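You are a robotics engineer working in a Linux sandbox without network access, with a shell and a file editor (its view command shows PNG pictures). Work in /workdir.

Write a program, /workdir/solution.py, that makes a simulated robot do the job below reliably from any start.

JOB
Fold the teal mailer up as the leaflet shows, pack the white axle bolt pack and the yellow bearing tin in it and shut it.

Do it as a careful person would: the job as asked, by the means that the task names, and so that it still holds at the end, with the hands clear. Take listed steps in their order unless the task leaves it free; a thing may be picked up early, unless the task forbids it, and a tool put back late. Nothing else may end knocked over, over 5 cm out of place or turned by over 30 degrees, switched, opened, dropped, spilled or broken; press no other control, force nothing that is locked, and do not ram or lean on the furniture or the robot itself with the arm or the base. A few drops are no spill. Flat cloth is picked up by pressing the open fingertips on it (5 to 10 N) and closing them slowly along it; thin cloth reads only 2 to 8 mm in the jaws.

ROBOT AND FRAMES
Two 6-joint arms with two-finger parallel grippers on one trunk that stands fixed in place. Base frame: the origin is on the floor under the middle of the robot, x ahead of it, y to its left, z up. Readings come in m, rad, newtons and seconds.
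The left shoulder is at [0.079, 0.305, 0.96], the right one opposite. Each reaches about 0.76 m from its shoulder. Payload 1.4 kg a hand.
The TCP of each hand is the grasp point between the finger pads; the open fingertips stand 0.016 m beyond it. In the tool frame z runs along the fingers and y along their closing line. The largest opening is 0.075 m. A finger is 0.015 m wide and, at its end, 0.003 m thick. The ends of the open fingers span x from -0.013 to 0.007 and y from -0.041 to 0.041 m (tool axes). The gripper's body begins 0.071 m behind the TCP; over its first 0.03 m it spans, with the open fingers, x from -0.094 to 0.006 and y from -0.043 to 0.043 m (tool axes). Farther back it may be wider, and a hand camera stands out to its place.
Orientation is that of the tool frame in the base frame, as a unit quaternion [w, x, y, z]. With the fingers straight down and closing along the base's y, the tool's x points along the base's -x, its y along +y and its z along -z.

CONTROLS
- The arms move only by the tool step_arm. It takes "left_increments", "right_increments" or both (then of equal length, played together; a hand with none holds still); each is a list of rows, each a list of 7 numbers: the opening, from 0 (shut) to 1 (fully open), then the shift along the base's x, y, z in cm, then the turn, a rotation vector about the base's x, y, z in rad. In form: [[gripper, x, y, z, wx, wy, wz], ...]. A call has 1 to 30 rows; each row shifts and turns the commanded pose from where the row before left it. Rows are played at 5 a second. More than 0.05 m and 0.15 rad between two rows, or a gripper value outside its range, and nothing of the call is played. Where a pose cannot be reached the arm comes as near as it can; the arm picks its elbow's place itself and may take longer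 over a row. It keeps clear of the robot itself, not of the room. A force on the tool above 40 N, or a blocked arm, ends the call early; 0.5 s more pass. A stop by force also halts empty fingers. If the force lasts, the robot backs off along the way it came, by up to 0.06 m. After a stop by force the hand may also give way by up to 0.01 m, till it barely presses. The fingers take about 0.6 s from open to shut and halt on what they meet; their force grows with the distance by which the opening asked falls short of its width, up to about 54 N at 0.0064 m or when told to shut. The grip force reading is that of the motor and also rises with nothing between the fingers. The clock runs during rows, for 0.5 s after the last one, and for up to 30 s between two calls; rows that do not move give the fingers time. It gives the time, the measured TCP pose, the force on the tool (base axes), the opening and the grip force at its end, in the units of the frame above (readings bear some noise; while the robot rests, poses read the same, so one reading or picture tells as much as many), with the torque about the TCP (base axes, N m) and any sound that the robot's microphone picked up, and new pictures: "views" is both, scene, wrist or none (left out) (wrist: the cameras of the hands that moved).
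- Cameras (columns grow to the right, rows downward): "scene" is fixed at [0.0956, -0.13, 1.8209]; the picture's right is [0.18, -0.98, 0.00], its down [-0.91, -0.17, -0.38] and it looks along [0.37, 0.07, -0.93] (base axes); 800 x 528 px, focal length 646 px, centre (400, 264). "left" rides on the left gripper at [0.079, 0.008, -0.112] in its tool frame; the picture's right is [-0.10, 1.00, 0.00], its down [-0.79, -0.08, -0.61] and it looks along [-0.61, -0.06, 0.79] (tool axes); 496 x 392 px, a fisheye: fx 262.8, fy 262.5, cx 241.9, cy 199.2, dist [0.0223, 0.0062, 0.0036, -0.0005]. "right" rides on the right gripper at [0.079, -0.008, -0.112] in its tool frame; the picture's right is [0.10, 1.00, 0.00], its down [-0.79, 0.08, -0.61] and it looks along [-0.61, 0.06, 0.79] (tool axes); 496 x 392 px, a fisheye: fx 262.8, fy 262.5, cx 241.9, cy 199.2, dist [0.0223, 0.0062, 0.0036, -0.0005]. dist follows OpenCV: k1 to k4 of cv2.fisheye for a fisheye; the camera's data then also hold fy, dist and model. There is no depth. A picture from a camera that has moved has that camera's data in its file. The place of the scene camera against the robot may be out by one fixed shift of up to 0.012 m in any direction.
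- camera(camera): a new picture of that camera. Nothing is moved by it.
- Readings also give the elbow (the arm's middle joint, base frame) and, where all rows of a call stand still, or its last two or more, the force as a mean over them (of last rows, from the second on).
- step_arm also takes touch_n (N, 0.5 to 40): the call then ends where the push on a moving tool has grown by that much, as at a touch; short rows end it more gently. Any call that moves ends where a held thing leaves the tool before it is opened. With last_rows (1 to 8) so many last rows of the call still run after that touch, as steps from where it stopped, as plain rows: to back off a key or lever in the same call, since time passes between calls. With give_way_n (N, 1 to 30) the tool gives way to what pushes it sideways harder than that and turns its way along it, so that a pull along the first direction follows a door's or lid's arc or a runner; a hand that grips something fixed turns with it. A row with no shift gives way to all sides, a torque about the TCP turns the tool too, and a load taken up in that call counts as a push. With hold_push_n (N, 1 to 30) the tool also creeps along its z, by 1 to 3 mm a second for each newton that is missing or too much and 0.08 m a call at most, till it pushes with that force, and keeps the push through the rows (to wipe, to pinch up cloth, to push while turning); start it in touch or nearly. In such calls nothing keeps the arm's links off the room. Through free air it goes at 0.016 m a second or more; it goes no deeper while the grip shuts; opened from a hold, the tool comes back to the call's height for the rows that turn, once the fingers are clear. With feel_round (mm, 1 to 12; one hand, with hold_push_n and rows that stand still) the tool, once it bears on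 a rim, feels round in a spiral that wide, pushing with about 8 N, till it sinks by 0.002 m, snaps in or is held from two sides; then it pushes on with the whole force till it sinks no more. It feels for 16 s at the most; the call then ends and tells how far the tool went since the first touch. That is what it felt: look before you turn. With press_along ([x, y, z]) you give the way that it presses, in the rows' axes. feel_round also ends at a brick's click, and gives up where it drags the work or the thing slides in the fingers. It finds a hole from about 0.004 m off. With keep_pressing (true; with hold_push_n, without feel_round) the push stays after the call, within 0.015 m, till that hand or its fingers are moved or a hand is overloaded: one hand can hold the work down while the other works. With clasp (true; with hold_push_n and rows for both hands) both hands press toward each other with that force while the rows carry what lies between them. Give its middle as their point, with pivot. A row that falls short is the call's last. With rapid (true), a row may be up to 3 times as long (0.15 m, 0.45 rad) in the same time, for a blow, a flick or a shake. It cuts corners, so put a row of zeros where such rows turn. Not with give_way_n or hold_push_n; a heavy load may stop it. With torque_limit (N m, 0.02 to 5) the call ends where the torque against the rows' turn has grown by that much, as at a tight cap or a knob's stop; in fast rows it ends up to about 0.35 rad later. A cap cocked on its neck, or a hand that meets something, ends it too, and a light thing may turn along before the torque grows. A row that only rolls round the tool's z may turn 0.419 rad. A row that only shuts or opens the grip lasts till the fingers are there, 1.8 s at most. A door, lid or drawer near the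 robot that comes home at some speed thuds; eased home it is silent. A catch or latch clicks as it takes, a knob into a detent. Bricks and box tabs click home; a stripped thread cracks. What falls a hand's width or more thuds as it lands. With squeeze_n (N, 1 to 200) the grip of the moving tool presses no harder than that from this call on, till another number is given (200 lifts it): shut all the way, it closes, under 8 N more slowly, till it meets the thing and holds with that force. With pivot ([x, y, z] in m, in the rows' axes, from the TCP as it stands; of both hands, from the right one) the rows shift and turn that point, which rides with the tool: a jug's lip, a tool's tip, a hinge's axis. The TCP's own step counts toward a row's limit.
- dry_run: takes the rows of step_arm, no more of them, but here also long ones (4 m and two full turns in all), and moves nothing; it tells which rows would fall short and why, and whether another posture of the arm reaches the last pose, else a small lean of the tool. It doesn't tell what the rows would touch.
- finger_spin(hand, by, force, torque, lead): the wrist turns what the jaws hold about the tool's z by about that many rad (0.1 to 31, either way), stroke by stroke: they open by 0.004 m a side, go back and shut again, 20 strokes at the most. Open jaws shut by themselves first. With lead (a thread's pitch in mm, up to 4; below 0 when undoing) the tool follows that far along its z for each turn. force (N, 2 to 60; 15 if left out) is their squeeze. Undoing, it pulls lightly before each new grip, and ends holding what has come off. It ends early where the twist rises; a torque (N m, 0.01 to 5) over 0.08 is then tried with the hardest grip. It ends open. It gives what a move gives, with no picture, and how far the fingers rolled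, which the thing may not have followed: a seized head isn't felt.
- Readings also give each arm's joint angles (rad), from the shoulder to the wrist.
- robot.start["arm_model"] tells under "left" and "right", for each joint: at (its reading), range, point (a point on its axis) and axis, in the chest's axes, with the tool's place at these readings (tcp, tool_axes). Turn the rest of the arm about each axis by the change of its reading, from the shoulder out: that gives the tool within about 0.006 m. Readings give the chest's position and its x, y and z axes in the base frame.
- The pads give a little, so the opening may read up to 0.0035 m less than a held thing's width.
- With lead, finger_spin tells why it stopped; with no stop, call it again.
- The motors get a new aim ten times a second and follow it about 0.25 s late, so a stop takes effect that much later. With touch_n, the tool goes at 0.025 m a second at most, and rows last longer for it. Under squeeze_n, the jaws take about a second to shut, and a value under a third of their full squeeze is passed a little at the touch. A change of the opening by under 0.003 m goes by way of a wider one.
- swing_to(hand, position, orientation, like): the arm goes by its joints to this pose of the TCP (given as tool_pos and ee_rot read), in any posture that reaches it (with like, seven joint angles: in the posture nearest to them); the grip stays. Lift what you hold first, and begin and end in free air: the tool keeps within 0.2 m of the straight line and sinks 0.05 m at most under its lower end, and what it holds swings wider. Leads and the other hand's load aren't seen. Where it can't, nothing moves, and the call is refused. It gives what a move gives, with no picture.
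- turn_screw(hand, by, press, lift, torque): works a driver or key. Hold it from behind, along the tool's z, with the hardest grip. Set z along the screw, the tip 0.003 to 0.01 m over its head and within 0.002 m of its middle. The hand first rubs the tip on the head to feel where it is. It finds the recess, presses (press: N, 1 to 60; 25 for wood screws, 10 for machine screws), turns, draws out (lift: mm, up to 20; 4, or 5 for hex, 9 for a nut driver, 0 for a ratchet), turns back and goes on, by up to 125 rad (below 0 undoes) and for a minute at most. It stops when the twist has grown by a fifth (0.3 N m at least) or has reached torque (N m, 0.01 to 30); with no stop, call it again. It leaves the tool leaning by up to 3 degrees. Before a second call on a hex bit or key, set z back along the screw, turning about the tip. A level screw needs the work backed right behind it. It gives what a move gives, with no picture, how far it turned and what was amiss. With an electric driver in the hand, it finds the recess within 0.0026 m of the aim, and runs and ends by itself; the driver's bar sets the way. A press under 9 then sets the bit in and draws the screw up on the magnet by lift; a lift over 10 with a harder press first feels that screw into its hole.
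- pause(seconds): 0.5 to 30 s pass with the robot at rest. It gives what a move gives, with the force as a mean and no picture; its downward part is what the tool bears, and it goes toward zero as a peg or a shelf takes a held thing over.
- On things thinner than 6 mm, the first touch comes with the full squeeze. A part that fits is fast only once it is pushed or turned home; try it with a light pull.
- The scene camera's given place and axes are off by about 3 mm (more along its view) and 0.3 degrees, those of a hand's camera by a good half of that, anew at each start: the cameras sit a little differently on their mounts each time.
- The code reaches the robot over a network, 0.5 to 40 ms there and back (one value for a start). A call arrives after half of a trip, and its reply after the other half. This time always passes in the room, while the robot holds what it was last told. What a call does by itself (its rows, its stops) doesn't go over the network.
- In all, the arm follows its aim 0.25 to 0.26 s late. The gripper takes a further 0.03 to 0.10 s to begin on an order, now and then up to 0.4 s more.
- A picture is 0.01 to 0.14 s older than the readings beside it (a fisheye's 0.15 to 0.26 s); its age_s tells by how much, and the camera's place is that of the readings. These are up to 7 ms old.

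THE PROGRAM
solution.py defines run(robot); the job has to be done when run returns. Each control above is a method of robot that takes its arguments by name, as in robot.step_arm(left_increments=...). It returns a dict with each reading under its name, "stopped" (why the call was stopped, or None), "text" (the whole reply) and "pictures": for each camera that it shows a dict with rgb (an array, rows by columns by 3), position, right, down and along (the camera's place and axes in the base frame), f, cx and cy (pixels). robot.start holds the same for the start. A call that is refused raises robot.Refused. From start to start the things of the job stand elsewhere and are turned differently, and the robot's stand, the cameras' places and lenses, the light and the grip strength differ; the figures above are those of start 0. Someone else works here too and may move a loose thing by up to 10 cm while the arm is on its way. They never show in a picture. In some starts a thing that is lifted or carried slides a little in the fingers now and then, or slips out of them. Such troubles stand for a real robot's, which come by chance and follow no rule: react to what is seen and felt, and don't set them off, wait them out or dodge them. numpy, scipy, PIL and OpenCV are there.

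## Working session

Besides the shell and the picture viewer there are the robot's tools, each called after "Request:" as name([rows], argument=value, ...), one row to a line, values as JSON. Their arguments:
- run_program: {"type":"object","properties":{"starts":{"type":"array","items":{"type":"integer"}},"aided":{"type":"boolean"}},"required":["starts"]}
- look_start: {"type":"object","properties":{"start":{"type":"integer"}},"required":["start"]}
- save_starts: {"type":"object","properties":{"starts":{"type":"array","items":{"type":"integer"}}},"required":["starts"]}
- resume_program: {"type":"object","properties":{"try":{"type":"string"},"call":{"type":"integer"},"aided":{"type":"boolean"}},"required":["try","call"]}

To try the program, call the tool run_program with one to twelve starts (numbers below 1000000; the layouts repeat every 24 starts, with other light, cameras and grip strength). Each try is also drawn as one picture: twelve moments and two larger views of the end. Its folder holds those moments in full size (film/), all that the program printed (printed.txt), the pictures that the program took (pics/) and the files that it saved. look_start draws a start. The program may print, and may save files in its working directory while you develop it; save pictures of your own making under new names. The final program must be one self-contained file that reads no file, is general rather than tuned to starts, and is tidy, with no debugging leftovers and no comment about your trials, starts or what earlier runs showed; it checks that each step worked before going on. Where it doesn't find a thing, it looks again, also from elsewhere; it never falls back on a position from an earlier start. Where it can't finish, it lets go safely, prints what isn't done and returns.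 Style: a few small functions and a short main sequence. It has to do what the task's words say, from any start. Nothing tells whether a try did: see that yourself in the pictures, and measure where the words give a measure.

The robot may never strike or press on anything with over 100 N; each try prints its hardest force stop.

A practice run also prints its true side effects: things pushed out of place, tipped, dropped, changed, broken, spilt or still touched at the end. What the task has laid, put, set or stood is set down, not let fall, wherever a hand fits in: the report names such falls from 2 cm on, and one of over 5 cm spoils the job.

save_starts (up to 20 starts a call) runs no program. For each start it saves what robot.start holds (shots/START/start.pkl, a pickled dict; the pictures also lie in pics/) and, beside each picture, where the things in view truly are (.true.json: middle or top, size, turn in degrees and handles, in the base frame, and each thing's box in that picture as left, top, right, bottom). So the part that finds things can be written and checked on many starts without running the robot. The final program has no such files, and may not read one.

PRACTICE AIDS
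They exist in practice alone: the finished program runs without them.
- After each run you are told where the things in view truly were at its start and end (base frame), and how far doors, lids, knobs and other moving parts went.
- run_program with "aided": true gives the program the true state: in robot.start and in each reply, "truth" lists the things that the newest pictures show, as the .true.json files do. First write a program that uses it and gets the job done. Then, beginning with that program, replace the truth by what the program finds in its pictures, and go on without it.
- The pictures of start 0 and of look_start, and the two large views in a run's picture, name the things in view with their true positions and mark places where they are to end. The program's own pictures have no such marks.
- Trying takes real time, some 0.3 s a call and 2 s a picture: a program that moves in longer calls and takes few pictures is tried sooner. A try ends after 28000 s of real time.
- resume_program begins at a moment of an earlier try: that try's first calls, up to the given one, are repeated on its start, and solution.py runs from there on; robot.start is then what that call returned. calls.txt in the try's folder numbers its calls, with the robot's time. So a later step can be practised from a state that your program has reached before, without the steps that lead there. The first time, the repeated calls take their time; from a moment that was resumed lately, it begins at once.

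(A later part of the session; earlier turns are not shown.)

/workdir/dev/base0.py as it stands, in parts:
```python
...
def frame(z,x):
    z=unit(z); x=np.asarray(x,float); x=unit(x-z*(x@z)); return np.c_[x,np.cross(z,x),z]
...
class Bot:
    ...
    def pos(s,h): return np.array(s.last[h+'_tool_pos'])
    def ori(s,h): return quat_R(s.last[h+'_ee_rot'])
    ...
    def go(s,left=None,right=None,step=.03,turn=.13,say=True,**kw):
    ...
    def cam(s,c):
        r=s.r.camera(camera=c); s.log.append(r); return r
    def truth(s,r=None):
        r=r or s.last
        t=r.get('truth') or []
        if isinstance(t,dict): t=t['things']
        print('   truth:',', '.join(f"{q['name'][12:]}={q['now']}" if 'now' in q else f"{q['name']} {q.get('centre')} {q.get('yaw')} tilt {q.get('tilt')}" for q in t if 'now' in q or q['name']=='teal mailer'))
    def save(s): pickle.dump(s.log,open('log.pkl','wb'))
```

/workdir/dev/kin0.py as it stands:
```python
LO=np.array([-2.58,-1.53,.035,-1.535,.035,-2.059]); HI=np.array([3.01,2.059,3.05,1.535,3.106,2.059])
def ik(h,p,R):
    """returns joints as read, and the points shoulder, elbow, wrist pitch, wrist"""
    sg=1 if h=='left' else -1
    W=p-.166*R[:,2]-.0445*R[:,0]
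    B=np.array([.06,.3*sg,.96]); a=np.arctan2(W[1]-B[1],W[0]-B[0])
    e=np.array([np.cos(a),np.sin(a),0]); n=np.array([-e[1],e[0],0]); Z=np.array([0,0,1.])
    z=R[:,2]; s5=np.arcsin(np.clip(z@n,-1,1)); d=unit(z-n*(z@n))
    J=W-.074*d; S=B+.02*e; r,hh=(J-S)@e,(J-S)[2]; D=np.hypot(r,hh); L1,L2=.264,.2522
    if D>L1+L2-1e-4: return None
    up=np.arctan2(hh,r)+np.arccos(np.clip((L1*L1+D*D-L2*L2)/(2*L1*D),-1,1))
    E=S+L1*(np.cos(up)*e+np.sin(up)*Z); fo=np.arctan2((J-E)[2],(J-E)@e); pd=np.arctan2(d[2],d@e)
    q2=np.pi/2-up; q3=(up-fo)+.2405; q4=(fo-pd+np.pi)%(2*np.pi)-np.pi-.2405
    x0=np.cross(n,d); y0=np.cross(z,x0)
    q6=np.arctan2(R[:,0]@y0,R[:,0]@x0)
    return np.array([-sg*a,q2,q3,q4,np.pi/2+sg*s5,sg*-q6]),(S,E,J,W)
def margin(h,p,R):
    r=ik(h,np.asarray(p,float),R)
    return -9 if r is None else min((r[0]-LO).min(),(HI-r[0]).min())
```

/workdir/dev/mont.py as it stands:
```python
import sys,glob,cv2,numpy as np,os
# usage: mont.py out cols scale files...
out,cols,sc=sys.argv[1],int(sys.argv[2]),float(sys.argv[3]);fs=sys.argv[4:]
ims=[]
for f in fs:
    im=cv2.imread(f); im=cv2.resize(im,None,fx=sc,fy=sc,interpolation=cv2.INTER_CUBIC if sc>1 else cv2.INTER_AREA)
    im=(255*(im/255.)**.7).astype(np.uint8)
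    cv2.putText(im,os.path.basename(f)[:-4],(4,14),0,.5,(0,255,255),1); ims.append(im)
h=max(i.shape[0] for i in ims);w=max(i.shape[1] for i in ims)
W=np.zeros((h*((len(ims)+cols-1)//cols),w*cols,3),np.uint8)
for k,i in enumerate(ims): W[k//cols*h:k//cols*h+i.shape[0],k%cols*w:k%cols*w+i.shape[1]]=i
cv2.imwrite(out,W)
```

View /workdir/pics/a.png

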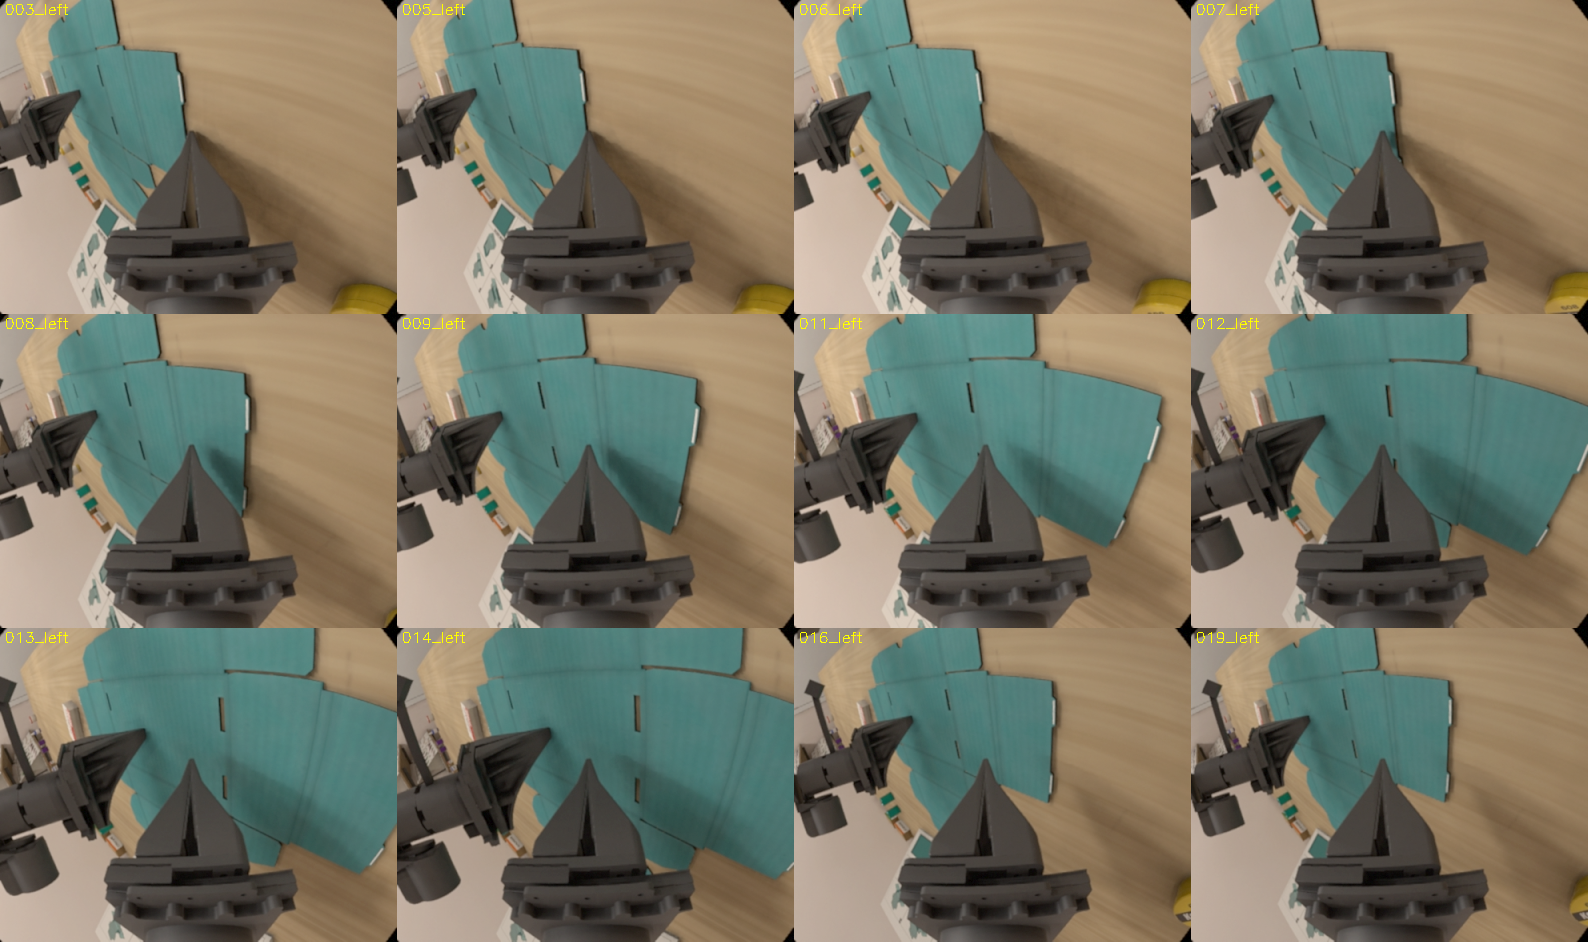

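```bash
cd /workdir; cat > dev/e4.py <<'E'
def run(robot):
    b=Bot(robot)
    a=np.radians(-87);B=np.array([[np.cos(a),-np.sin(a),0],[np.sin(a),np.cos(a),0],[0,0,1]]);O=np.array([.408,-.007,.74])
    P=lambda u,v,w: O+B@np.array([u,v,w])/1000
    U,V,W=B.T
    R=frame(-W,U); RH=frame(-W+.5*U,-V)
    T=lambda u,v,w,R=R: (P(u,v,w)-.016*R[:,2],R,0)
    b.go(left=[T(-50,30,100,RH),T(-50,30,30,RH)],right=[T(50,-130,100),T(50,-130,30)])
    b.go(left=[T(-50,30,5,RH),T(-50,30,-22,RH)],right=[T(50,-130,8),T(50,-130,-2)],step=.01,views='wrist')
    def tr():
        t={q['name']:q for q in b.last['truth']}; print('   FW',t.get('teal mailer front wall',{}).get('now'),t['teal mailer']['centre'],t['teal mailer']['tilt'])
    for v,z in((-108,-2),(-108,12),(-102,24),(-92,32),(-75,35),(-60,35),(-125,35),(-45,35),(-125,35),(-30,30),(-125,35),(-40,30),(-20,18),(-20,40),(-20,90)):
        b.go(right=[T(50,v,z)],step=.008,views='wrist'); tr()
    b.r.pause(seconds=10); b.truth(b.cam('right'))
    b.save()
E
cat dev/base0.py dev/kin0.py dev/e4.py > solution.py
```

```text
(no output)
```

Request:
run_program(starts=[4], aided=true)

```text
start 4: the program ran to its end; ended at 42 s after 19 calls; force stops 0; side effects: mailer is still touched; picture: runs/010_start4/film.png
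truly, at the start (base frame, m): teal mailer middle [0.408, -0.007, 0.741], turned -87.0 degrees; white axle bolt pack middle [0.44, -0.298, 0.751], turned -17.0 degrees; teal mailer inside top [0.412, -0.006, 0.743], turned -87.0 degrees; yellow bearing tin middle [0.468, 0.393, 0.75], turned 156.0 degrees; teal mailer right front ear middle [0.325, -0.133, 0.741], turned to -0.0 degrees (shut 90.0, open 0.0); teal mailer left inner wall middle [0.398, 0.186, 0.741], turned to 0.0 degrees (shut 90.0, open 0.0); teal mailer front wall middle [0.318, -0.011, 0.741], turned to 0.0 degrees (shut 90.0, open 0.0); teal mailer left wall top middle [0.4, 0.154, 0.741], turned to 0.0 degrees (shut 90.0, open 0.0); teal mailer left front ear middle [0.313, 0.111, 0.741], turned to -0.0 degrees (shut 90.0, open 0.0); teal mailer left outer wall middle [0.402, 0.121, 0.741], turned to 0.0 degrees (shut 90.0, open 0.0); teal mailer right outer wall middle [0.415, -0.134, 0.741], turned to 0.0 degrees (shut 90.0, open 0.0); teal mailer right wall top middle [0.417, -0.167, 0.741], turned to 0.0 degrees (shut 90.0, open 0.0); teal mailer right inner wall middle [0.418, -0.199, 0.741], turned to 0.0 degrees (shut 90.0, open 0.0); teal mailer left back ear middle [0.492, 0.12, 0.741], turned to 0.0 degrees (shut 90.0, open 0.0); teal mailer right back ear middle [0.504, -0.124, 0.741], turned to 0.0 degrees (shut 90.0, open 0.0); teal mailer back wall middle [0.499, -0.002, 0.741], turned to -0.0 degrees (shut 90.0, open 0.0)
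truly, at the end (base frame, m): teal mailer middle [0.41, -0.01, 0.741], turned -87.0 degrees; white axle bolt pack middle [0.44, -0.298, 0.751], turned -17.0 degrees; teal mailer inside top [0.414, -0.01, 0.743], turned -87.0 degrees; yellow bearing tin middle [0.468, 0.393, 0.75], turned 156.0 degrees; teal mailer left outer wall middle [0.403, 0.118, 0.741], turned to 0.0 degrees (shut 90.0, open 0.0); teal mailer left back ear middle [0.493, 0.117, 0.742], turned to 0.0 degrees (shut 90.0, open 0.0); teal mailer back wall middle [0.501, -0.005, 0.741], turned to 0.0 degrees (shut 90.0, open 0.0); teal mailer left wall top middle [0.401, 0.151, 0.742], turned to -0.0 degrees (shut 90.0, open 0.0); teal mailer front wall middle [0.319, -0.014, 0.742], turned to 0.0 degrees (shut 90.0, open 0.0); teal mailer left inner wall middle [0.4, 0.183, 0.742], turned to -0.0 degrees (shut 90.0, open 0.0); teal mailer right outer wall middle [0.416, -0.138, 0.742], turned to 0.0 degrees (shut 90.0, open 0.0); teal mailer left front ear middle [0.314, 0.108, 0.742], turned to 0.0 degrees (shut 90.0, open 0.0); teal mailer right front ear middle [0.326, -0.136, 0.742], turned to -0.0 degrees (shut 90.0, open 0.0); teal mailer left lid wing middle [0.586, 0.108, 0.741], turned to 0.0 degrees (shut 90.0, open 0.0); teal mailer lid middle [0.59, 0.0, 0.742], turned to -0.0 degrees (shut 90.0, open 0.0); teal mailer right wall top middle [0.418, -0.17, 0.742], turned to -0.0 degrees (shut 90.0, open 0.0)
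truly, parts that move: teal mailer right front ear turns from 90 (shut) to 0 (open) degrees: -0 at the start, -0 to -0 on the way, -0 at the end; teal mailer left inner wall turns from 90 (shut) to 0 (open) degrees: 0 at the start, 0 to 0 on the way, -0 at the end; teal mailer front wall turns from 90 (shut) to 0 (open) degrees: 0 at the start, 0 to 0 on the way, 0 at the end; teal mailer left wall top turns from 90 (shut) to 0 (open) degrees: 0 at the start, 0 to 0 on the way, -0 at the end; teal mailer left front ear turns from 90 (shut) to 0 (open) degrees: -0 at the start, -0 to -0 on the way, 0 at the end; teal mailer left outer wall turns from 90 (shut) to 0 (open) degrees: 0 at the start, 0 to 0 on the way, 0 at the end; teal mailer right outer wall turns from 90 (shut) to 0 (open) degrees: 0 at the start, 0 to 0 on the way, 0 at the end; teal mailer right wall top turns from 90 (shut) to 0 (open) degrees: 0 at the start, 0 to 0 on the way, -0 at the end
8 ] err mm [-3.3  1.4 -2.3] deg [ 0.4  0.4 -0. ] F [-1.3, -0.9, -1.1] w 0.0 q [0.84, 0.63, 0.0, 1.8, 0.71, 1.56, -0.78]
   FW 0.0 [0.41, -0.009, 0.741] 0
t=10.5 r cmd [ 0.3357 -0.0609  0.791 ] err mm [-2.   2.   0.1] deg [ 0.6  0.1 -0. ] F [-2.4, -1.0, 0.6] w 0.0 q [0.81, 0.65, 0.0, 1.73, 0.75, 1.56, -0.82]
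   FW 0.0 [0.41, -0.009, 0.741] 0
t=11.5 r cmd [ 0.3507 -0.0601  0.791 ] err mm [-0.9  2.4  0.5] deg [ 0.6  0.  -0. ] F [-2.4, -2.3, 0.4] w 0.0 q [0.78, 0.69, 0.0, 1.67, 0.78, 1.56, -0.84]
   FW 0.0 [0.41, -0.009, 0.741] 0
t=13.8 r cmd [ 0.2858 -0.0635  0.791 ] err mm [-0.1  0.6 -1. ] deg [ 0.1  0.5 -0. ] F [1.5, 1.4, -1.4] w 0.0 q [0.9, 0.56, 0.0, 1.91, 0.68, 1.56, -0.73]
   FW 0.0 [0.41, -0.009, 0.741] 0
t=16.3 r cmd [ 0.3657 -0.0593  0.791 ] err mm [-0.5  1.2  1.1] deg [ 0.6  0.  -0. ] F [-2.8, -2.1, -0.5] w 0.0 q [0.75, 0.73, 0.0, 1.6, 0.81, 1.56, -0.87]
   FW 0.0 [0.41, -0.009, 0.741] 0
t=18.9 r cmd [ 0.2858 -0.0635  0.791 ] err mm [ 1.3 -0.1 -1.4] deg [ 0.1  0.5 -0.1] F [1.6, 0.8, -1.0] w 0.0 q [0.89, 0.56, 0.0, 1.91, 0.68, 1.56, -0.73]
   FW 0.0 [0.41, -0.009, 0.741] 0
t=21.8 r cmd [ 0.3807 -0.0585  0.786 ] err mm [-1.8  2.   2. ] deg [ 0.6  0.  -0. ] F [-2.1, -1.6, 0.8] w 0.0 q [0.74, 0.77, 0.0, 1.54, 0.83, 1.56, -0.89]
   FW 0.0 [0.41, -0.009, 0.741] 0
t=24.7 r cmd [ 0.2858 -0.0635  0.791 ] err mm [0.7 0.2 0.4] deg [ 0.1  0.5 -0. ] F [1.6, 0.6, -0.5] w 0.0 q [0.89, 0.55, 0.0, 1.91, 0.68, 1.56, -0.73]
   FW 0.0 [0.41, -0.009, 0.741] 0
t=27.6 r cmd [ 0.3707 -0.059   0.786 ] err mm [-0.9  1.9  0.8] deg [ 0.6  0.  -0. ] F [-4.4, -3.8, 0.7] w 0.0 q [0.75, 0.75, 0.0, 1.58, 0.8, 1.56, -0.87]
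   FW 0.0 [0.41, -0.009, 0.741] 0
t=28.7 r cmd [ 0.3906 -0.058   0.774 ] err mm [-1.1  1.7  1.6] deg [ 0.6  0.  -0. ] F [-5.5, -3.7, 1.5] w 0.0 q [0.72, 0.82, 0.0, 1.5, 0.81, 1.56, -0.9]
   FW 0.0 [0.41, -0.01, 0.741] 0
t=29.8 r cmd [ 0.3906 -0.058   0.796 ] err mm [-2.1  0.8 -3.7] deg [ 0.2  0.3 -0. ] F [0.0, -0.1, -1.1] w 0.0 q [0.72, 0.8, 0.0, 1.47, 0.87, 1.56, -0.91]
   FW 0.0 [0.41, -0.01, 0.741] 0
t=31.7 r cmd [ 0.3906 -0.058   0.846 ] err mm [-2.   0.4 -5.3] deg [ 0.1  0.5 -0. ] F [0.9, 1.1, -0.9] w 0.0 q [0.72, 0.72, 0.0, 1.4, 1.02, 1.56, -0.91]
   FW 0.0 [0.41, -0.01, 0.741] 0
   truth: teal mailer [0.41, -0.01, 0.741] -87.0 tilt 0, left outer wall=0.0, left back ear=0.0, back wall=0.0, left wall top=-0.0, front wall=0.0, left inner wall=-0.0, right outer wall=0.0, left front ear=0.0, right front ear=-0.0, left lid wing=0.0, lid=-0.0, right wall top=-0.0
```

```bash
cd /workdir; P=$(ls -d runs/* | tail -1); sed 's/back wall.*//; s/teal mailer//' $P/printed.txt | cut -c1-105 | head -18; python3 dev/mont.py pics/a.png 5 .6 $(ls $P/pics/*right.png | tail -16|head -15)
```

```text
t=3.8 l cmd [0.435  0.0516 0.7843] err mm [2.6 1.5 3.7] deg [ 0.1 -0.2 -0. ] F [0.3, -0.2, 0.8] w 0.0002 
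t=3.8 r cmd [ 0.2808 -0.0637  0.786 ] err mm [1.8 1.2 2.6] deg [ 0.3 -0.3 -0.2] F [0.4, 0.3, 1.9] w 0.0 q
t=5.5 l cmd [0.435  0.0516 0.7323] err mm [ 4.9 -1.5 28. ] deg [-1.6 -0.   0.1] F [-0.4, 2.4, 9.1] w 0.00
t=5.5 r cmd [ 0.2808 -0.0637  0.754 ] err mm [1.6 1.8 4.2] deg [ 0.3 -0.3 -0.2] F [0.0, 0.0, 3.2] w 0.0 q
t=6.7 r cmd [ 0.3028 -0.0626  0.754 ] err mm [-15.9   0.5   4.4] deg [-0.1  2.9 -0.2] F [-6.0, -1.1, 3.2]
   FW 0.0 [0.41, -0.009, 0.741] 0
t=7.6 r cmd [ 0.3028 -0.0626  0.768 ] err mm [-3.9  0.2 -3.8] deg [-0.   0.6 -0.2] F [1.0, 3.0, -2.4] w 0
   FW 0.0 [0.41, -0.009, 0.741] 0
t=8.5 r cmd [ 0.3088 -0.0623  0.78  ] err mm [-4.3 -0.2 -3.8] deg [ 0.1  0.7 -0. ] F [-0.3, 1.2, -1.5] w 
   FW 0.0 [0.41, -0.009, 0.741] 0
t=9.4 r cmd [ 0.3187 -0.0617  0.788 ] err mm [-3.3  1.4 -2.3] deg [ 0.4  0.4 -0. ] F [-1.3, -0.9, -1.1] w
   FW 0.0 [0.41, -0.009, 0.741] 0
t=10.5 r cmd [ 0.3357 -0.0609  0.791 ] err mm [-2.   2.   0.1] deg [ 0.6  0.1 -0. ] F [-2.4, -1.0, 0.6] w
   FW 0.0 [0.41, -0.009, 0.741] 0
t=11.5 r cmd [ 0.3507 -0.0601  0.791 ] err mm [-0.9  2.4  0.5] deg [ 0.6  0.  -0. ] F [-2.4, -2.3, 0.4] w
   FW 0.0 [0.41, -0.009, 0.741] 0
t=13.8 r cmd [ 0.2858 -0.0635  0.791 ] err mm [-0.1  0.6 -1. ] deg [ 0.1  0.5 -0. ] F [1.5, 1.4, -1.4] w 
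   FW 0.0 [0.41, -0.009, 0.741] 0
```

View /workdir/pics/a.png

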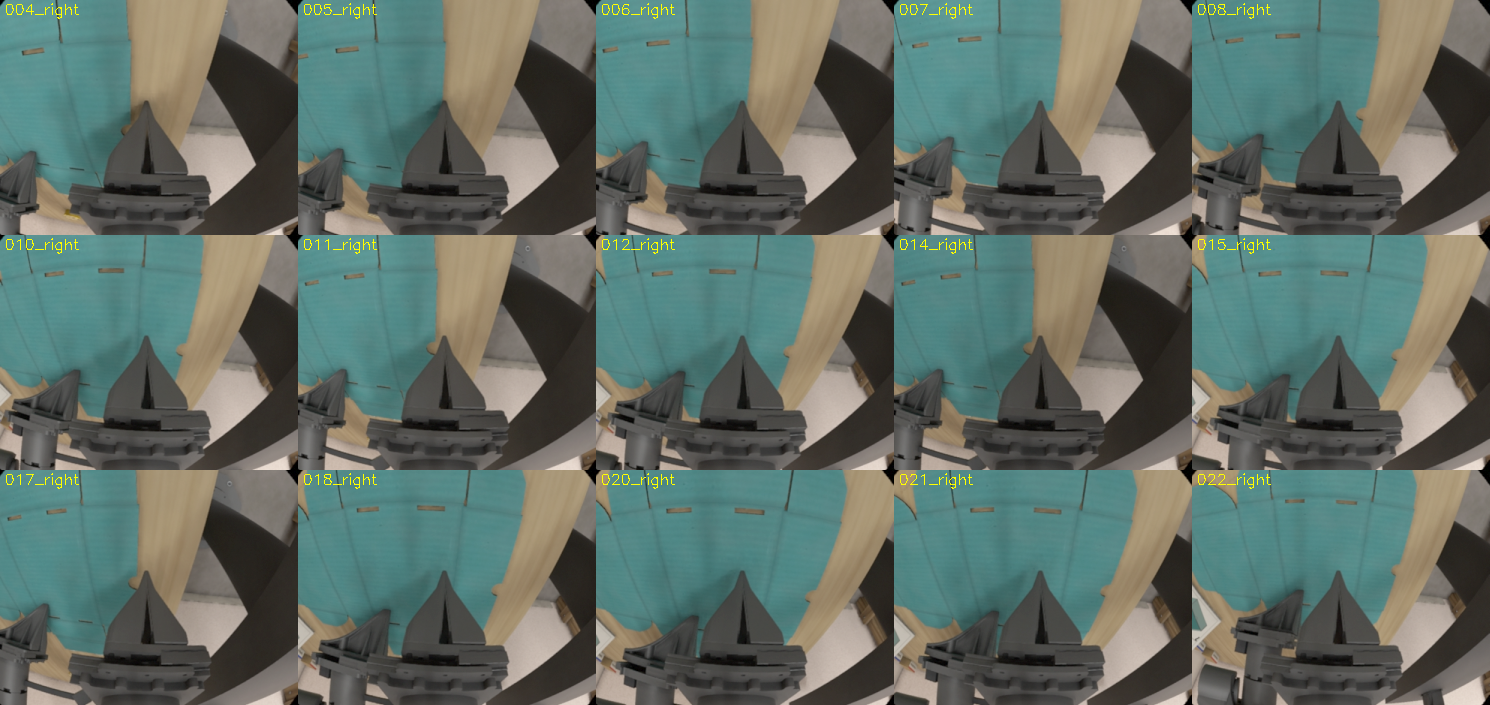

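```bash
cd /workdir; python3 - <<'E'
s=open('dev/e4.py').read()
s=s.replace("T(-50,30,-22,RH)","T(-50,30,-35,RH)")
s=s.replace("((-108,-2),(-108,12),(-102,24),(-92,32),(-75,35),(-60,35),(-125,35),(-45,35),(-125,35),(-30,30),(-125,35),(-40,30),(-20,18),(-20,40),(-20,90))","((-90,-5),(-88,4),(-88,10),(-86,16),(-82,22),(-76,26),(-60,28),(-125,28),(-45,35),(-125,35),(-30,30),(-125,35),(-40,30),(-20,18),(-20,90))").replace("step=.008","step=.006")
s=s.replace("b=Bot(robot)","b=Bot(robot); b.show=lambda h: print(h[0],'tip',(B.T@(b.pos(h)+.016*b.ori(h)[:,2]-O)*1000).round(1),'F',b.last[h+'_force'],end=' ')")
open('dev/e4.py','w').write(s)
E
cat dev/base0.py dev/kin0.py dev/e4.py > solution.py
```

```text
(no output)
```

Request:
run_program(starts=[4], aided=true)

```text
start 4: the program ran to its end; ended at 48 s after 19 calls; force stops 0; side effects: mailer is still touched; picture: runs/011_start4/film.png
truly, at the start (base frame, m): teal mailer middle [0.408, -0.007, 0.741], turned -87.0 degrees; white axle bolt pack middle [0.44, -0.298, 0.751], turned -17.0 degrees; teal mailer inside top [0.412, -0.006, 0.743], turned -87.0 degrees; yellow bearing tin middle [0.468, 0.393, 0.75], turned 156.0 degrees; teal mailer right front ear middle [0.325, -0.133, 0.741], turned to -0.0 degrees (shut 90.0, open 0.0); teal mailer left inner wall middle [0.398, 0.186, 0.741], turned to 0.0 degrees (shut 90.0, open 0.0); teal mailer front wall middle [0.318, -0.011, 0.741], turned to 0.0 degrees (shut 90.0, open 0.0); teal mailer left wall top middle [0.4, 0.154, 0.741], turned to 0.0 degrees (shut 90.0, open 0.0); teal mailer left front ear middle [0.313, 0.111, 0.741], turned to -0.0 degrees (shut 90.0, open 0.0); teal mailer left outer wall middle [0.402, 0.121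, 0.741], turned to 0.0 degrees (shut 90.0, open 0.0); teal mailer right outer wall middle [0.415, -0.134, 0.741], turned to 0.0 degrees (shut 90.0, open 0.0); teal mailer right wall top middle [0.417, -0.167, 0.741], turned to 0.0 degrees (shut 90.0, open 0.0); teal mailer right inner wall middle [0.418, -0.199, 0.741], turned to 0.0 degrees (shut 90.0, open 0.0); teal mailer left back ear middle [0.492, 0.12, 0.741], turned to 0.0 degrees (shut 90.0, open 0.0); teal mailer right back ear middle [0.504, -0.124, 0.741], turned to 0.0 degrees (shut 90.0, open 0.0); teal mailer back wall middle [0.499, -0.002, 0.741], turned to -0.0 degrees (shut 90.0, open 0.0)
truly, at the end (base frame, m): teal mailer middle [0.416, -0.015, 0.741], turned -85.0 degrees; white axle bolt pack middle [0.44, -0.298, 0.751], turned -17.0 degrees; teal mailer inside top [0.42, -0.015, 0.743], turned -85.0 degrees; yellow bearing tin middle [0.468, 0.393, 0.75], turned 156.0 degrees; teal mailer left outer wall middle [0.406, 0.112, 0.742], turned to 0.0 degrees (shut 90.0, open 0.0); teal mailer left back ear middle [0.496, 0.114, 0.742], turned to 0.0 degrees (shut 90.0, open 0.0); teal mailer back wall middle [0.507, -0.008, 0.741], turned to 0.0 degrees (shut 90.0, open 0.0); teal mailer left wall top middle [0.403, 0.145, 0.742], turned to -0.0 degrees (shut 90.0, open 0.0); teal mailer front wall middle [0.326, -0.023, 0.742], turned to 1.3 degrees (shut 90.0, open 0.0); teal mailer left inner wall middle [0.4, 0.177, 0.742], turned to -0.0 degrees (shut 90.0, open 0.0); teal mailer left front ear middle [0.317, 0.099, 0.742], turned to 0.0 degrees (shut 90.0, open 0.0); teal mailer right outer wall middle [0.427, -0.143, 0.742], turned to 0.0 degrees (shut 90.0, open 0.0); teal mailer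 right front ear middle [0.337, -0.144, 0.742], turned to -0.0 degrees (shut 90.0, open 0.0); teal mailer left lid wing middle [0.588, 0.108, 0.742], turned to 0.0 degrees (shut 90.0, open 0.0); teal mailer lid middle [0.596, -0.001, 0.742], turned to -0.0 degrees (shut 90.0, open 0.0); teal mailer right wall top middle [0.429, -0.176, 0.742], turned to -0.0 degrees (shut 90.0, open 0.0)
truly, parts that move: teal mailer right front ear turns from 90 (shut) to 0 (open) degrees: -0 at the start, -0 to -0 on the way, -0 at the end; teal mailer left inner wall turns from 90 (shut) to 0 (open) degrees: 0 at the start, 0 to 0 on the way, -0 at the end; teal mailer front wall turns from 90 (shut) to 0 (open) degrees: 0 at the start, 0 to 1.3 on the way, 1.3 at the end; teal mailer left wall top turns from 90 (shut) to 0 (open) degrees: 0 at the start, 0 to 0 on the way, -0 at the end; teal mailer left front ear turns from 90 (shut) to 0 (open) degrees: -0 at the start, -0 to -0 on the way, 0 at the end; teal mailer left outer wall turns from 90 (shut) to 0 (open) degrees: 0 at the start, 0 to 0 on the way, 0 at the end; teal mailer right outer wall turns from 90 (shut) to 0 (open) degrees: 0 at the start, 0 to 0.1 on the way, 0 at the end; teal mailer right wall top turns from 90 (shut) to 0 (open) degrees: 0 at the start, 0 to 0 on the way, -0 at the end
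l tip [-50.9  32.8  34.1] F [0.4, -0.1, 0.8] r tip [  48.3 -128.1   33.4] F [0.4, 0.1, 0.9] l tip [-46.2  35.7   5. ] F [-4.3, 5.4, 14.4] r tip [  48.4 -128.2    2.2] F [0.3, 0.6, 2.9] r tip [  48.4 -123.2    2.8] F [-7.2, 0.9, 8.0]    FW 0.1 [0.411, -0.011, 0.741] 0
r tip [  54.9 -107.6    4.1] F [-2.4, -0.2, -0.5]    FW 0.5 [0.415, -0.014, 0.741] 0
r tip [  55.4 -107.2    5. ] F [-2.9, -0.1, -1.5]    FW 1.2 [0.415, -0.014, 0.741] 0
r tip [ 52.2 -92.8  14.3] F [-0.7, 0.1, -0.2]    FW 1.3 [0.416, -0.014, 0.741] 0
r tip [ 48.9 -85.5  19.2] F [0.3, -0.2, -1.1]    FW 1.3 [0.416, -0.014, 0.741] 0
r tip [ 47.4 -77.7  24.9] F [0.4, -0.9, 0.2]    FW 1.3 [0.416, -0.014, 0.741] 0
r tip [ 48.1 -63.1  29. ] F [-1.4, 0.3, -1.2]    FW 1.3 [0.416, -0.014, 0.741] 0
r tip [  48.9 -124.6   27.3] F [1.2, 1.4, -0.5]    FW 1.3 [0.416, -0.015, 0.741] 0
r tip [ 47.2 -46.7  36.6] F [-3.1, -1.5, -0.1]    FW 1.3 [0.416, -0.015, 0.741] 0
r tip [  48.9 -125.2   34. ] F [3.3, 1.9, -0.6]    FW 1.3 [0.416, -0.015, 0.741] 0
r tip [ 47.5 -32.9  31.9] F [-3.1, -0.4, -0.1]    FW 1.3 [0.416, -0.015, 0.741] 0
r tip [  49.7 -124.5   33.1] F [2.1, 1.3, -0.4]    FW 1.3 [0.416, -0.015, 0.741] 0
r tip [ 47.2 -41.4  32.1] F [-5.2, -3.8, -0.1]    FW 1.3 [0.416, -0.015, 0.741] 0
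r tip [ 47.1 -20.5  20.2] F [-2.2, -1.3, 0.6]    FW 1.3 [0.416, -0.015, 0.741] 0
r tip [ 48.8 -20.5  86. ] F [0.6, 0.8, -1.7]    FW 1.3 [0.416, -0.015, 0.741] 0
   truth: teal mailer [0.416, -0.015, 0.741] -85.0 tilt 0, left outer wall=0.0, left back ear=0.0, back wall=0.0, left wall top=-0.0, front wall=1.3, left inner wall=-0.0, left front ear=0.0, right outer wall=0.0, right front ear=-0.0, left lid wing=0.0, lid=-0.0, right wall top=-0.0
```

```bash
cd /workdir; cat > dev/e4.py <<'E'
def run(robot):
    b=Bot(robot)
    a=np.radians(-87);B=np.array([[np.cos(a),-np.sin(a),0],[np.sin(a),np.cos(a),0],[0,0,1]]);O=np.array([.408,-.007,.74])
    P=lambda u,v,w: O+B@np.array([u,v,w])/1000
    U,V,W=B.T
    b.show=lambda h: print(h[0],'tip',(B.T@(b.pos(h)+.016*b.ori(h)[:,2]-O)*1000).round(0),'F',b.last[h+'_force'],end=' ')
    b.p['left']=P(40,0,-10);b.R['left']=frame(-W+.6*U,-V);b.p['right']=P(195,0,34);b.R['right']=frame(-W,-V);b.g={'left':0,'right':0}
    def tr():
        t={q['name'][12:]:q for q in b.last['truth']}; print([t.get('right '+n,{}).get('now') for n in('outer wall','wall top','inner wall')])
    for u,z,k in((193,48,0),(185,54,.1),(175,58,.2),(160,58,.3),(145,56,.3),(125,50,.3),(110,46,.3),(200,46,.3),(90,50,.3),(180,50,.3)):
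        R=frame(-W-k*U,-V)
        b.go(right=[(P(u,0,z-16)-.016*R[:,2],R)],step=.006,views='wrist'); tr()
    b.r.pause(seconds=10); b.last=b.cam('right'); tr()
    b.save()
E
cat dev/base0.py dev/kin0.py dev/e4.py > solution.py
```

```text
(no output)
```

Request:
resume_program(try="006_start4", call=15, aided=true)

```text
start 4: the program ran to its end; ended at 49 s after 12 calls; force stops 0; side effects: mailer is still touched; picture: runs/012_start4/film.png
truly, at the start (base frame, m): teal mailer middle [0.408, -0.007, 0.741], turned -87.0 degrees; white axle bolt pack middle [0.44, -0.298, 0.751], turned -17.0 degrees; teal mailer inside top [0.412, -0.006, 0.743], turned -87.0 degrees; yellow bearing tin middle [0.468, 0.393, 0.75], turned 156.0 degrees; teal mailer right front ear middle [0.325, -0.133, 0.741], turned to -0.0 degrees (shut 90.0, open 0.0); teal mailer left inner wall middle [0.398, 0.186, 0.741], turned to 0.0 degrees (shut 90.0, open 0.0); teal mailer front wall middle [0.318, -0.011, 0.741], turned to 0.0 degrees (shut 90.0, open 0.0); teal mailer left wall top middle [0.4, 0.154, 0.741], turned to 0.0 degrees (shut 90.0, open 0.0); teal mailer left front ear middle [0.313, 0.111, 0.741], turned to -0.0 degrees (shut 90.0, open 0.0); teal mailer left outer wall middle [0.402, 0.121, 0.741], turned to 0.0 degrees (shut 90.0, open 0.0); teal mailer right outer wall middle [0.415, -0.134, 0.741], turned to 0.0 degrees (shut 90.0, open 0.0); teal mailer right wall top middle [0.417, -0.167, 0.741], turned to 0.0 degrees (shut 90.0, open 0.0); teal mailer right inner wall middle [0.418, -0.199, 0.741], turned to 0.0 degrees (shut 90.0, open 0.0); teal mailer left back ear middle [0.492, 0.12, 0.741], turned to 0.0 degrees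 (shut 90.0, open 0.0); teal mailer right back ear middle [0.504, -0.124, 0.741], turned to 0.0 degrees (shut 90.0, open 0.0); teal mailer back wall middle [0.499, -0.002, 0.741], turned to -0.0 degrees (shut 90.0, open 0.0)
truly, at the end (base frame, m): teal mailer middle [0.412, -0.014, 0.741], turned -87.0 degrees; white axle bolt pack middle [0.44, -0.298, 0.751], turned -17.0 degrees; teal mailer inside top [0.416, -0.014, 0.743], turned -87.0 degrees; yellow bearing tin middle [0.468, 0.393, 0.75], turned 156.0 degrees; teal mailer right inner wall middle [0.422, -0.207, 0.744], turned to 2.0 degrees (shut 90.0, open 0.0); teal mailer right wall top middle [0.42, -0.175, 0.742], turned to 2.6 degrees (shut 90.0, open 0.0); teal mailer right outer wall middle [0.418, -0.142, 0.741], turned to 0.0 degrees (shut 90.0, open 0.0); teal mailer back wall middle [0.503, -0.009, 0.741], turned to 0.0 degrees (shut 90.0, open 0.0); teal mailer front wall middle [0.321, -0.019, 0.742], turned to 0.1 degrees (shut 90.0, open 0.0); teal mailer right front ear middle [0.329, -0.141, 0.742], turned to 0.0 degrees (shut 90.0, open 0.0); teal mailer right back ear middle [0.508, -0.131, 0.742], turned to 0.0 degrees (shut 90.0, open 0.0); teal mailer left outer wall middle [0.405, 0.114, 0.742], turned to 0.1 degrees (shut 90.0, open 0.0); teal mailer left back ear middle [0.494, 0.113, 0.742], turned to 0.0 degrees (shut 90.0, open 0.0); teal mailer lid middle [0.592, -0.004, 0.742], turned to -0.0 degrees (shut 90.0, open 0.0); teal mailer left front ear middle [0.315, 0.103, 0.742], turned to -0.0 degrees (shut 90.0, open 0.0); teal mailer right lid wing middle [0.599, -0.113, 0.742], turned to 0.1 degrees (shut 90.0, open 0.0)
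truly, parts that move: teal mailer right front ear turns from 90 (shut) to 0 (open) degrees: -0 at the start, -0 to -0 on the way, 0 at the end; teal mailer left inner wall turns from 90 (shut) to 0 (open) degrees: 0 at the start, 0 to 0 on the way, 0 at the end; teal mailer front wall turns from 90 (shut) to 0 (open) degrees: 0 at the start, 0 to 0.1 on the way, 0.1 at the end; teal mailer left wall top turns from 90 (shut) to 0 (open) degrees: 0 at the start, 0 to 0 on the way, 0 at the end; teal mailer left front ear turns from 90 (shut) to 0 (open) degrees: -0 at the start, -0 to -0 on the way, -0 at the end; teal mailer left outer wall turns from 90 (shut) to 0 (open) degrees: 0 at the start, 0 to 0.1 on the way, 0.1 at the end; teal mailer right outer wall turns from 90 (shut) to 0 (open) degrees: 0 at the start, 0 to 4.3 on the way, 0 at the end; teal mailer right wall top turns from 90 (shut) to 0 (open) degrees: 0 at the start, 0 to 13.9 on the way, 2.6 at the end
r tip [226.   1.  30.] F [1.3, -6.4, 0.2] [4.1, 9.9, 9.5]
r tip [221.   1.  37.] F [1.2, -6.1, 2.0] [4.3, 13.9, 13.5]
r tip [181.  -1.  43.] F [0.9, 0.3, 0.2] [0.0, 2.6, 1.9]
r tip [161.   1.  43.] F [5.2, 0.6, 0.1] [0.0, 2.6, 1.9]
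r tip [147.  -0.  42.] F [-0.6, -0.8, 0.0] [0.0, 2.6, 1.9]
r tip [127.  -2.  35.] F [-4.7, -1.8, 0.2] [0.0, 2.6, 1.9]
r tip [111.  -2.  32.] F [-1.7, -1.0, 0.1] [0.0, 2.6, 1.9]
r tip [199.  -0.  28.] F [0.7, 0.2, -1.2] [0.0, 2.6, 1.9]
r tip [91. -1. 35.] F [-2.7, -1.5, -0.4] [0.0, 2.6, 1.9]
r tip [180.   0.  31.] F [3.3, 1.2, -0.9] [0.0, 2.6, 1.9]
[0.0, 2.6, 2.0]
```

```bash
cd /workdir; P=$(ls -d runs/* | tail -1); python3 dev/mont.py pics/a.png 5 .6 $(ls $P/pics/*right.png | tail -10)
```

```text
(no output)
```

View /workdir/pics/a.png

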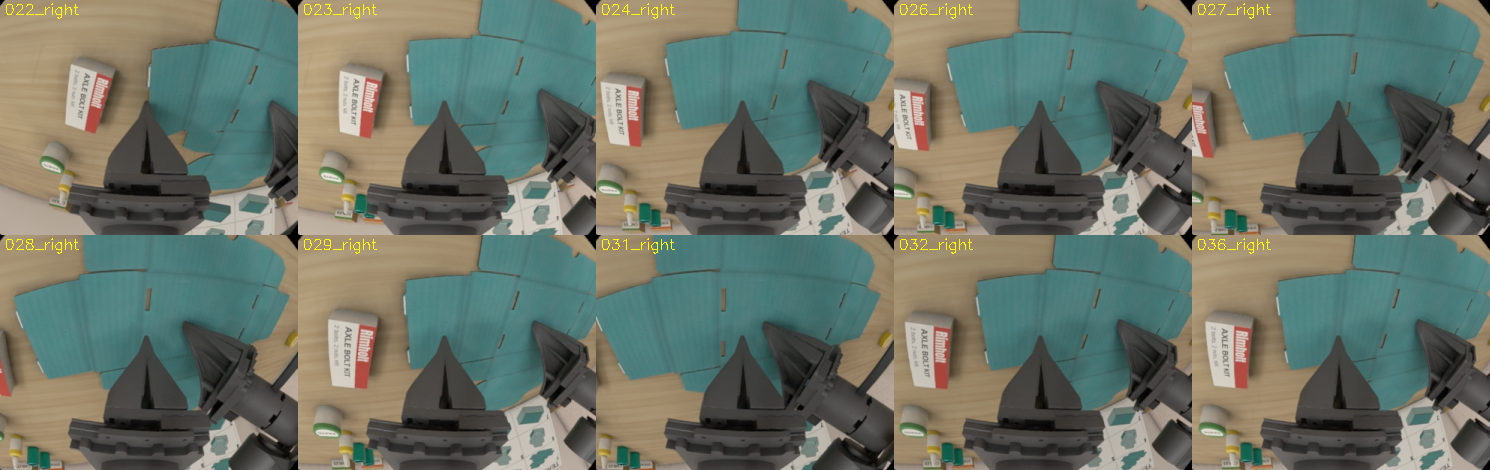

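```bash
cd /workdir; cat > dev/e4.py <<'E'
def run(robot):
    b=Bot(robot)
    a=np.radians(-87);B=np.array([[np.cos(a),-np.sin(a),0],[np.sin(a),np.cos(a),0],[0,0,1]]);O=np.array([.408,-.007,.74])
    P=lambda u,v,w: O+B@np.array([u,v,w])/1000
    U,V,W=B.T
    b.show=lambda h: print(h[0],'tip',(B.T@(b.pos(h)+.016*b.ori(h)[:,2]-O)*1000).round(0),'F',b.last[h+'_force'],end=' ')
    b.p['left']=P(40,0,-10);b.R['left']=frame(-W+.6*U,-V);b.R['right']=frame(-W-.3*U,-V);b.p['right']=P(180,0,34)-.016*b.R['right'][:,2];b.g={'left':0,'right':0}
    def tr():
        t={q['name'][12:]:q for q in b.last['truth']}; print([t.get('right '+n,{}).get('now') for n in('outer wall','wall top','inner wall')])
    b.go(right=[(P(250,20,50),frame(-W,-V)),(P(250,20,24),),(P(390,20,24),),(P(300,20,100),)])
    R=frame(-W-1.6*U,-V)
    T=lambda u,z,R=R,g=1: (P(u,0,z)-.016*R[:,2]-np.sign(R[2,1])*-.0375*g*R[:,1],R,g)
    b.go(right=[T(245,40),T(245,10)])
    for u,z in((240,0),(215,0),(190,3),(165,10),(140,20),(200,20),(115,35),(200,30),(95,45),(200,40)):
        b.go(right=[T(u,z)],step=.008,views='wrist'); tr()
    b.save()
E
cat dev/base0.py dev/kin0.py dev/e4.py > solution.py
```

```text
(no output)
```

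Request:
resume_program(try="012_start4", call=27, aided=true)

```text
start 4: the program ran to its end; ended at 75 s after 12 calls; force stops 0; side effects: mailer is still touched; picture: runs/013_start4/film.png
truly, at the start (base frame, m): teal mailer middle [0.408, -0.007, 0.741], turned -87.0 degrees; white axle bolt pack middle [0.44, -0.298, 0.751], turned -17.0 degrees; teal mailer inside top [0.412, -0.006, 0.743], turned -87.0 degrees; yellow bearing tin middle [0.468, 0.393, 0.75], turned 156.0 degrees; teal mailer right front ear middle [0.325, -0.133, 0.741], turned to -0.0 degrees (shut 90.0, open 0.0); teal mailer left inner wall middle [0.398, 0.186, 0.741], turned to 0.0 degrees (shut 90.0, open 0.0); teal mailer front wall middle [0.318, -0.011, 0.741], turned to 0.0 degrees (shut 90.0, open 0.0); teal mailer left wall top middle [0.4, 0.154, 0.741], turned to 0.0 degrees (shut 90.0, open 0.0); teal mailer left front ear middle [0.313, 0.111, 0.741], turned to -0.0 degrees (shut 90.0, open 0.0); teal mailer left outer wall middle [0.402, 0.121, 0.741], turned to 0.0 degrees (shut 90.0, open 0.0); teal mailer right outer wall middle [0.415, -0.134, 0.741], turned to 0.0 degrees (shut 90.0, open 0.0); teal mailer right wall top middle [0.417, -0.167, 0.741], turned to 0.0 degrees (shut 90.0, open 0.0); teal mailer right inner wall middle [0.418, -0.199, 0.741], turned to 0.0 degrees (shut 90.0, open 0.0); teal mailer left back ear middle [0.492, 0.12, 0.741], turned to 0.0 degrees (shut 90.0, open 0.0); teal mailer right back ear middle [0.504, -0.124, 0.741], turned to 0.0 degrees (shut 90.0, open 0.0); teal mailer back wall middle [0.499, -0.002, 0.741], turned to -0.0 degrees (shut 90.0, open 0.0)
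truly, at the end (base frame, m): teal mailer middle [0.418, -0.018, 0.741], turned -85.0 degrees; white axle bolt pack middle [0.451, -0.414, 0.751], turned -4.0 degrees; teal mailer inside top [0.422, -0.018, 0.743], turned -85.0 degrees; yellow bearing tin middle [0.468, 0.393, 0.75], turned 156.0 degrees; teal mailer right inner wall middle [0.431, -0.182, 0.81], turned to 2.3 degrees (shut 90.0, open 0.0); teal mailer right wall top middle [0.429, -0.161, 0.785], turned to 3.0 degrees (shut 90.0, open 0.0); teal mailer right outer wall middle [0.427, -0.138, 0.762], turned to 44.1 degrees (shut 90.0, open 0.0); teal mailer back wall middle [0.509, -0.011, 0.741], turned to 0.0 degrees (shut 90.0, open 0.0); teal mailer front wall middle [0.327, -0.026, 0.742], turned to 0.1 degrees (shut 90.0, open 0.0); teal mailer right front ear middle [0.338, -0.147, 0.742], turned to 0.0 degrees (shut 90.0, open 0.0); teal mailer right back ear middle [0.517, -0.133, 0.742], turned to 0.0 degrees (shut 90.0, open 0.0); teal mailer left outer wall middle [0.408, 0.109, 0.742], turned to 0.3 degrees (shut 90.0, open 0.0); teal mailer left back ear middle [0.498, 0.111, 0.742], turned to 0.0 degrees (shut 90.0, open 0.0); teal mailer lid middle [0.598, -0.004, 0.742], turned to 0.0 degrees (shut 90.0, open 0.0); teal mailer left front ear middle [0.319, 0.096, 0.742], turned to 0.0 degrees (shut 90.0, open 0.0); teal mailer right lid wing middle [0.608, -0.112, 0.742], turned to 0.1 degrees (shut 90.0, open 0.0)
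truly, parts that move: teal mailer right front ear turns from 90 (shut) to 0 (open) degrees: -0 at the start, -0 to -0 on the way, 0 at the end; teal mailer left inner wall turns from 90 (shut) to 0 (open) degrees: 0 at the start, 0 to 0 on the way, 0 at the end; teal mailer front wall turns from 90 (shut) to 0 (open) degrees: 0 at the start, 0 to 0.1 on the way, 0.1 at the end; teal mailer left wall top turns from 90 (shut) to 0 (open) degrees: 0 at the start, 0 to 0 on the way, 0 at the end; teal mailer left front ear turns from 90 (shut) to 0 (open) degrees: -0 at the start, -0 to -0 on the way, 0 at the end; teal mailer left outer wall turns from 90 (shut) to 0 (open) degrees: 0 at the start, 0 to 0.4 on the way, 0.3 at the end; teal mailer right outer wall turns from 90 (shut) to 0 (open) degrees: 0 at the start, 0 to 94.7 on the way, 44.1 at the end; teal mailer right wall top turns from 90 (shut) to 0 (open) degrees: 0 at the start, -0.5 to 13.9 on the way, 3 at the end
r tip [300.  18.  81.] F [-2.2, -0.8, -1.8] r tip [224.  -2.  43.] F [-2.1, 1.2, 0.6] r tip [223.   1.  37.] F [-3.6, 0.3, 4.4] [0.0, 2.6, 2.0]
r tip [207.   6.  36.] F [5.0, -9.1, 4.2] [0.0, 2.6, 2.0]
r tip [184.   7.  35.] F [2.4, -6.2, 2.8] [0.0, 7.4, 6.5]
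r tip [171.   6.  33.] F [0.8, -9.8, 0.9] [-0.0, 10.2, 9.4]
r tip [130.   2.  42.] F [-0.1, -3.0, -0.8] [16.6, 9.3, 6.3]
r tip [182.  -3.  50.] F [-2.1, 0.0, -0.5] [9.5, 8.0, 6.6]
r tip [121.   3.  59.] F [-0.9, -9.5, 1.1] [40.9, 1.4, 1.2]
r tip [182.  -1.  60.] F [-1.8, 0.8, -0.4] [16.7, 5.1, 4.1]
r tip [86.  1. 69.] F [2.5, -3.1, 0.6] [94.7, -0.5, -0.4]
r tip [180.  -1.  71.] F [-1.1, 0.9, 0.9] [44.1, 3.0, 2.3]
```

```bash
cd /workdir; P=$(ls -d runs/* | tail -1); python3 dev/mont.py pics/a.png 5 .6 $(ls $P/pics/*right.png | tail -10)
```

```text
(no output)
```

View /workdir/pics/a.png

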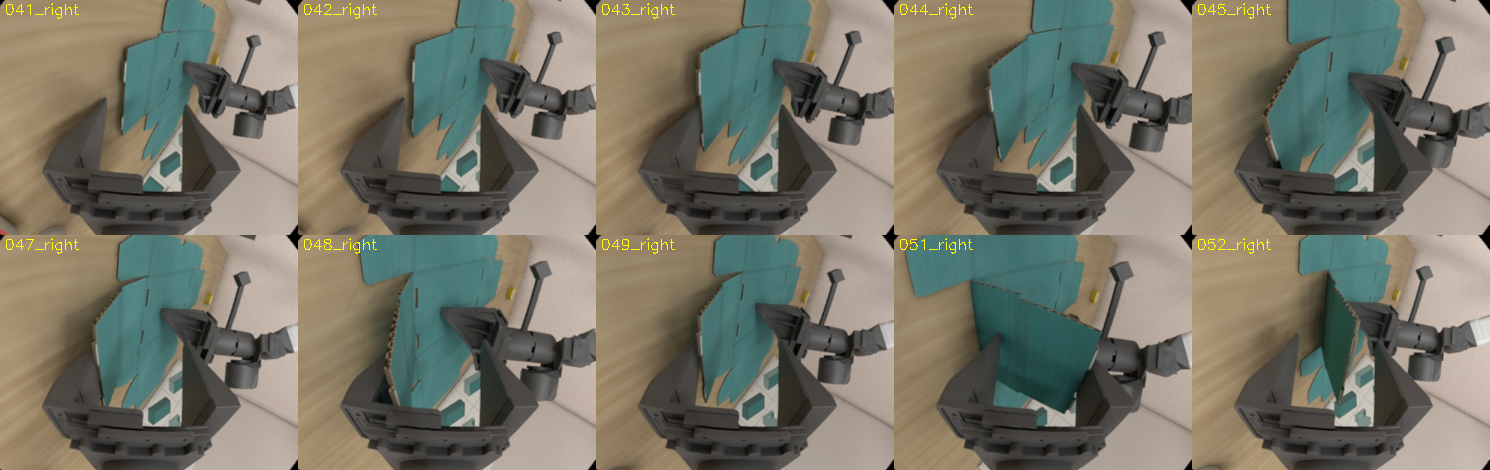

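```bash
cd /workdir; cat > dev/e4.py <<'E'
def run(robot):
    b=Bot(robot)
    a=np.radians(-85);B=np.array([[np.cos(a),-np.sin(a),0],[np.sin(a),np.cos(a),0],[0,0,1]]);O=np.array([.418,-.018,.74])
    P=lambda u,v,w: O+B@np.array([u,v,w])/1000
    U,V,W=B.T
    b.show=lambda h: print(h[0],'tip',(B.T@(b.pos(h)+.016*b.ori(h)[:,2]-O)*1000).round(0),'F',b.last[h+'_force'],end=' ')
    def tr():
        t={q['name'][12:]:q for q in b.last['truth']}; print([t.get('right '+n,{}).get('now') for n in('outer wall','wall top','inner wall')],t['']['tilt'])
    RH=frame(-W+.6*U,-V); R=frame(-W-.7*U,-V)
    b.p['left']=np.array([.4101,-.0469,.73]);b.R['left']=frame([.0314,-.599,-1],[-.9986,-.052,0])
    T=lambda u,z,R=R,g=0: (P(u,0,z)-.016*R[:,2],R,g)
    b.go(left=[T(30,30,RH),T(-80,30,RH),T(-80,-25,RH)],right=[T(190,30,R,1),T(190,25)],step=.01)
    for u,z,hold in((85,42,0),(85,42,20),(65,30,0),(65,30,0),(65,30,20),(50,15,0),(50,-10,0),(50,-10,20)):
        b.go(right=[T(110,40),T(90,44),T(u,z)],step=.015,views='wrist'); tr()
        if hold: b.r.pause(seconds=hold)
        b.go(right=[T(90,44),T(170,30)],step=.02,views='wrist'); tr()
    b.r.pause(seconds=30); b.last=b.cam('right'); tr()
    b.save()
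E
cat dev/base0.py dev/kin0.py dev/e4.py > solution.py
```

```text
(no output)
```

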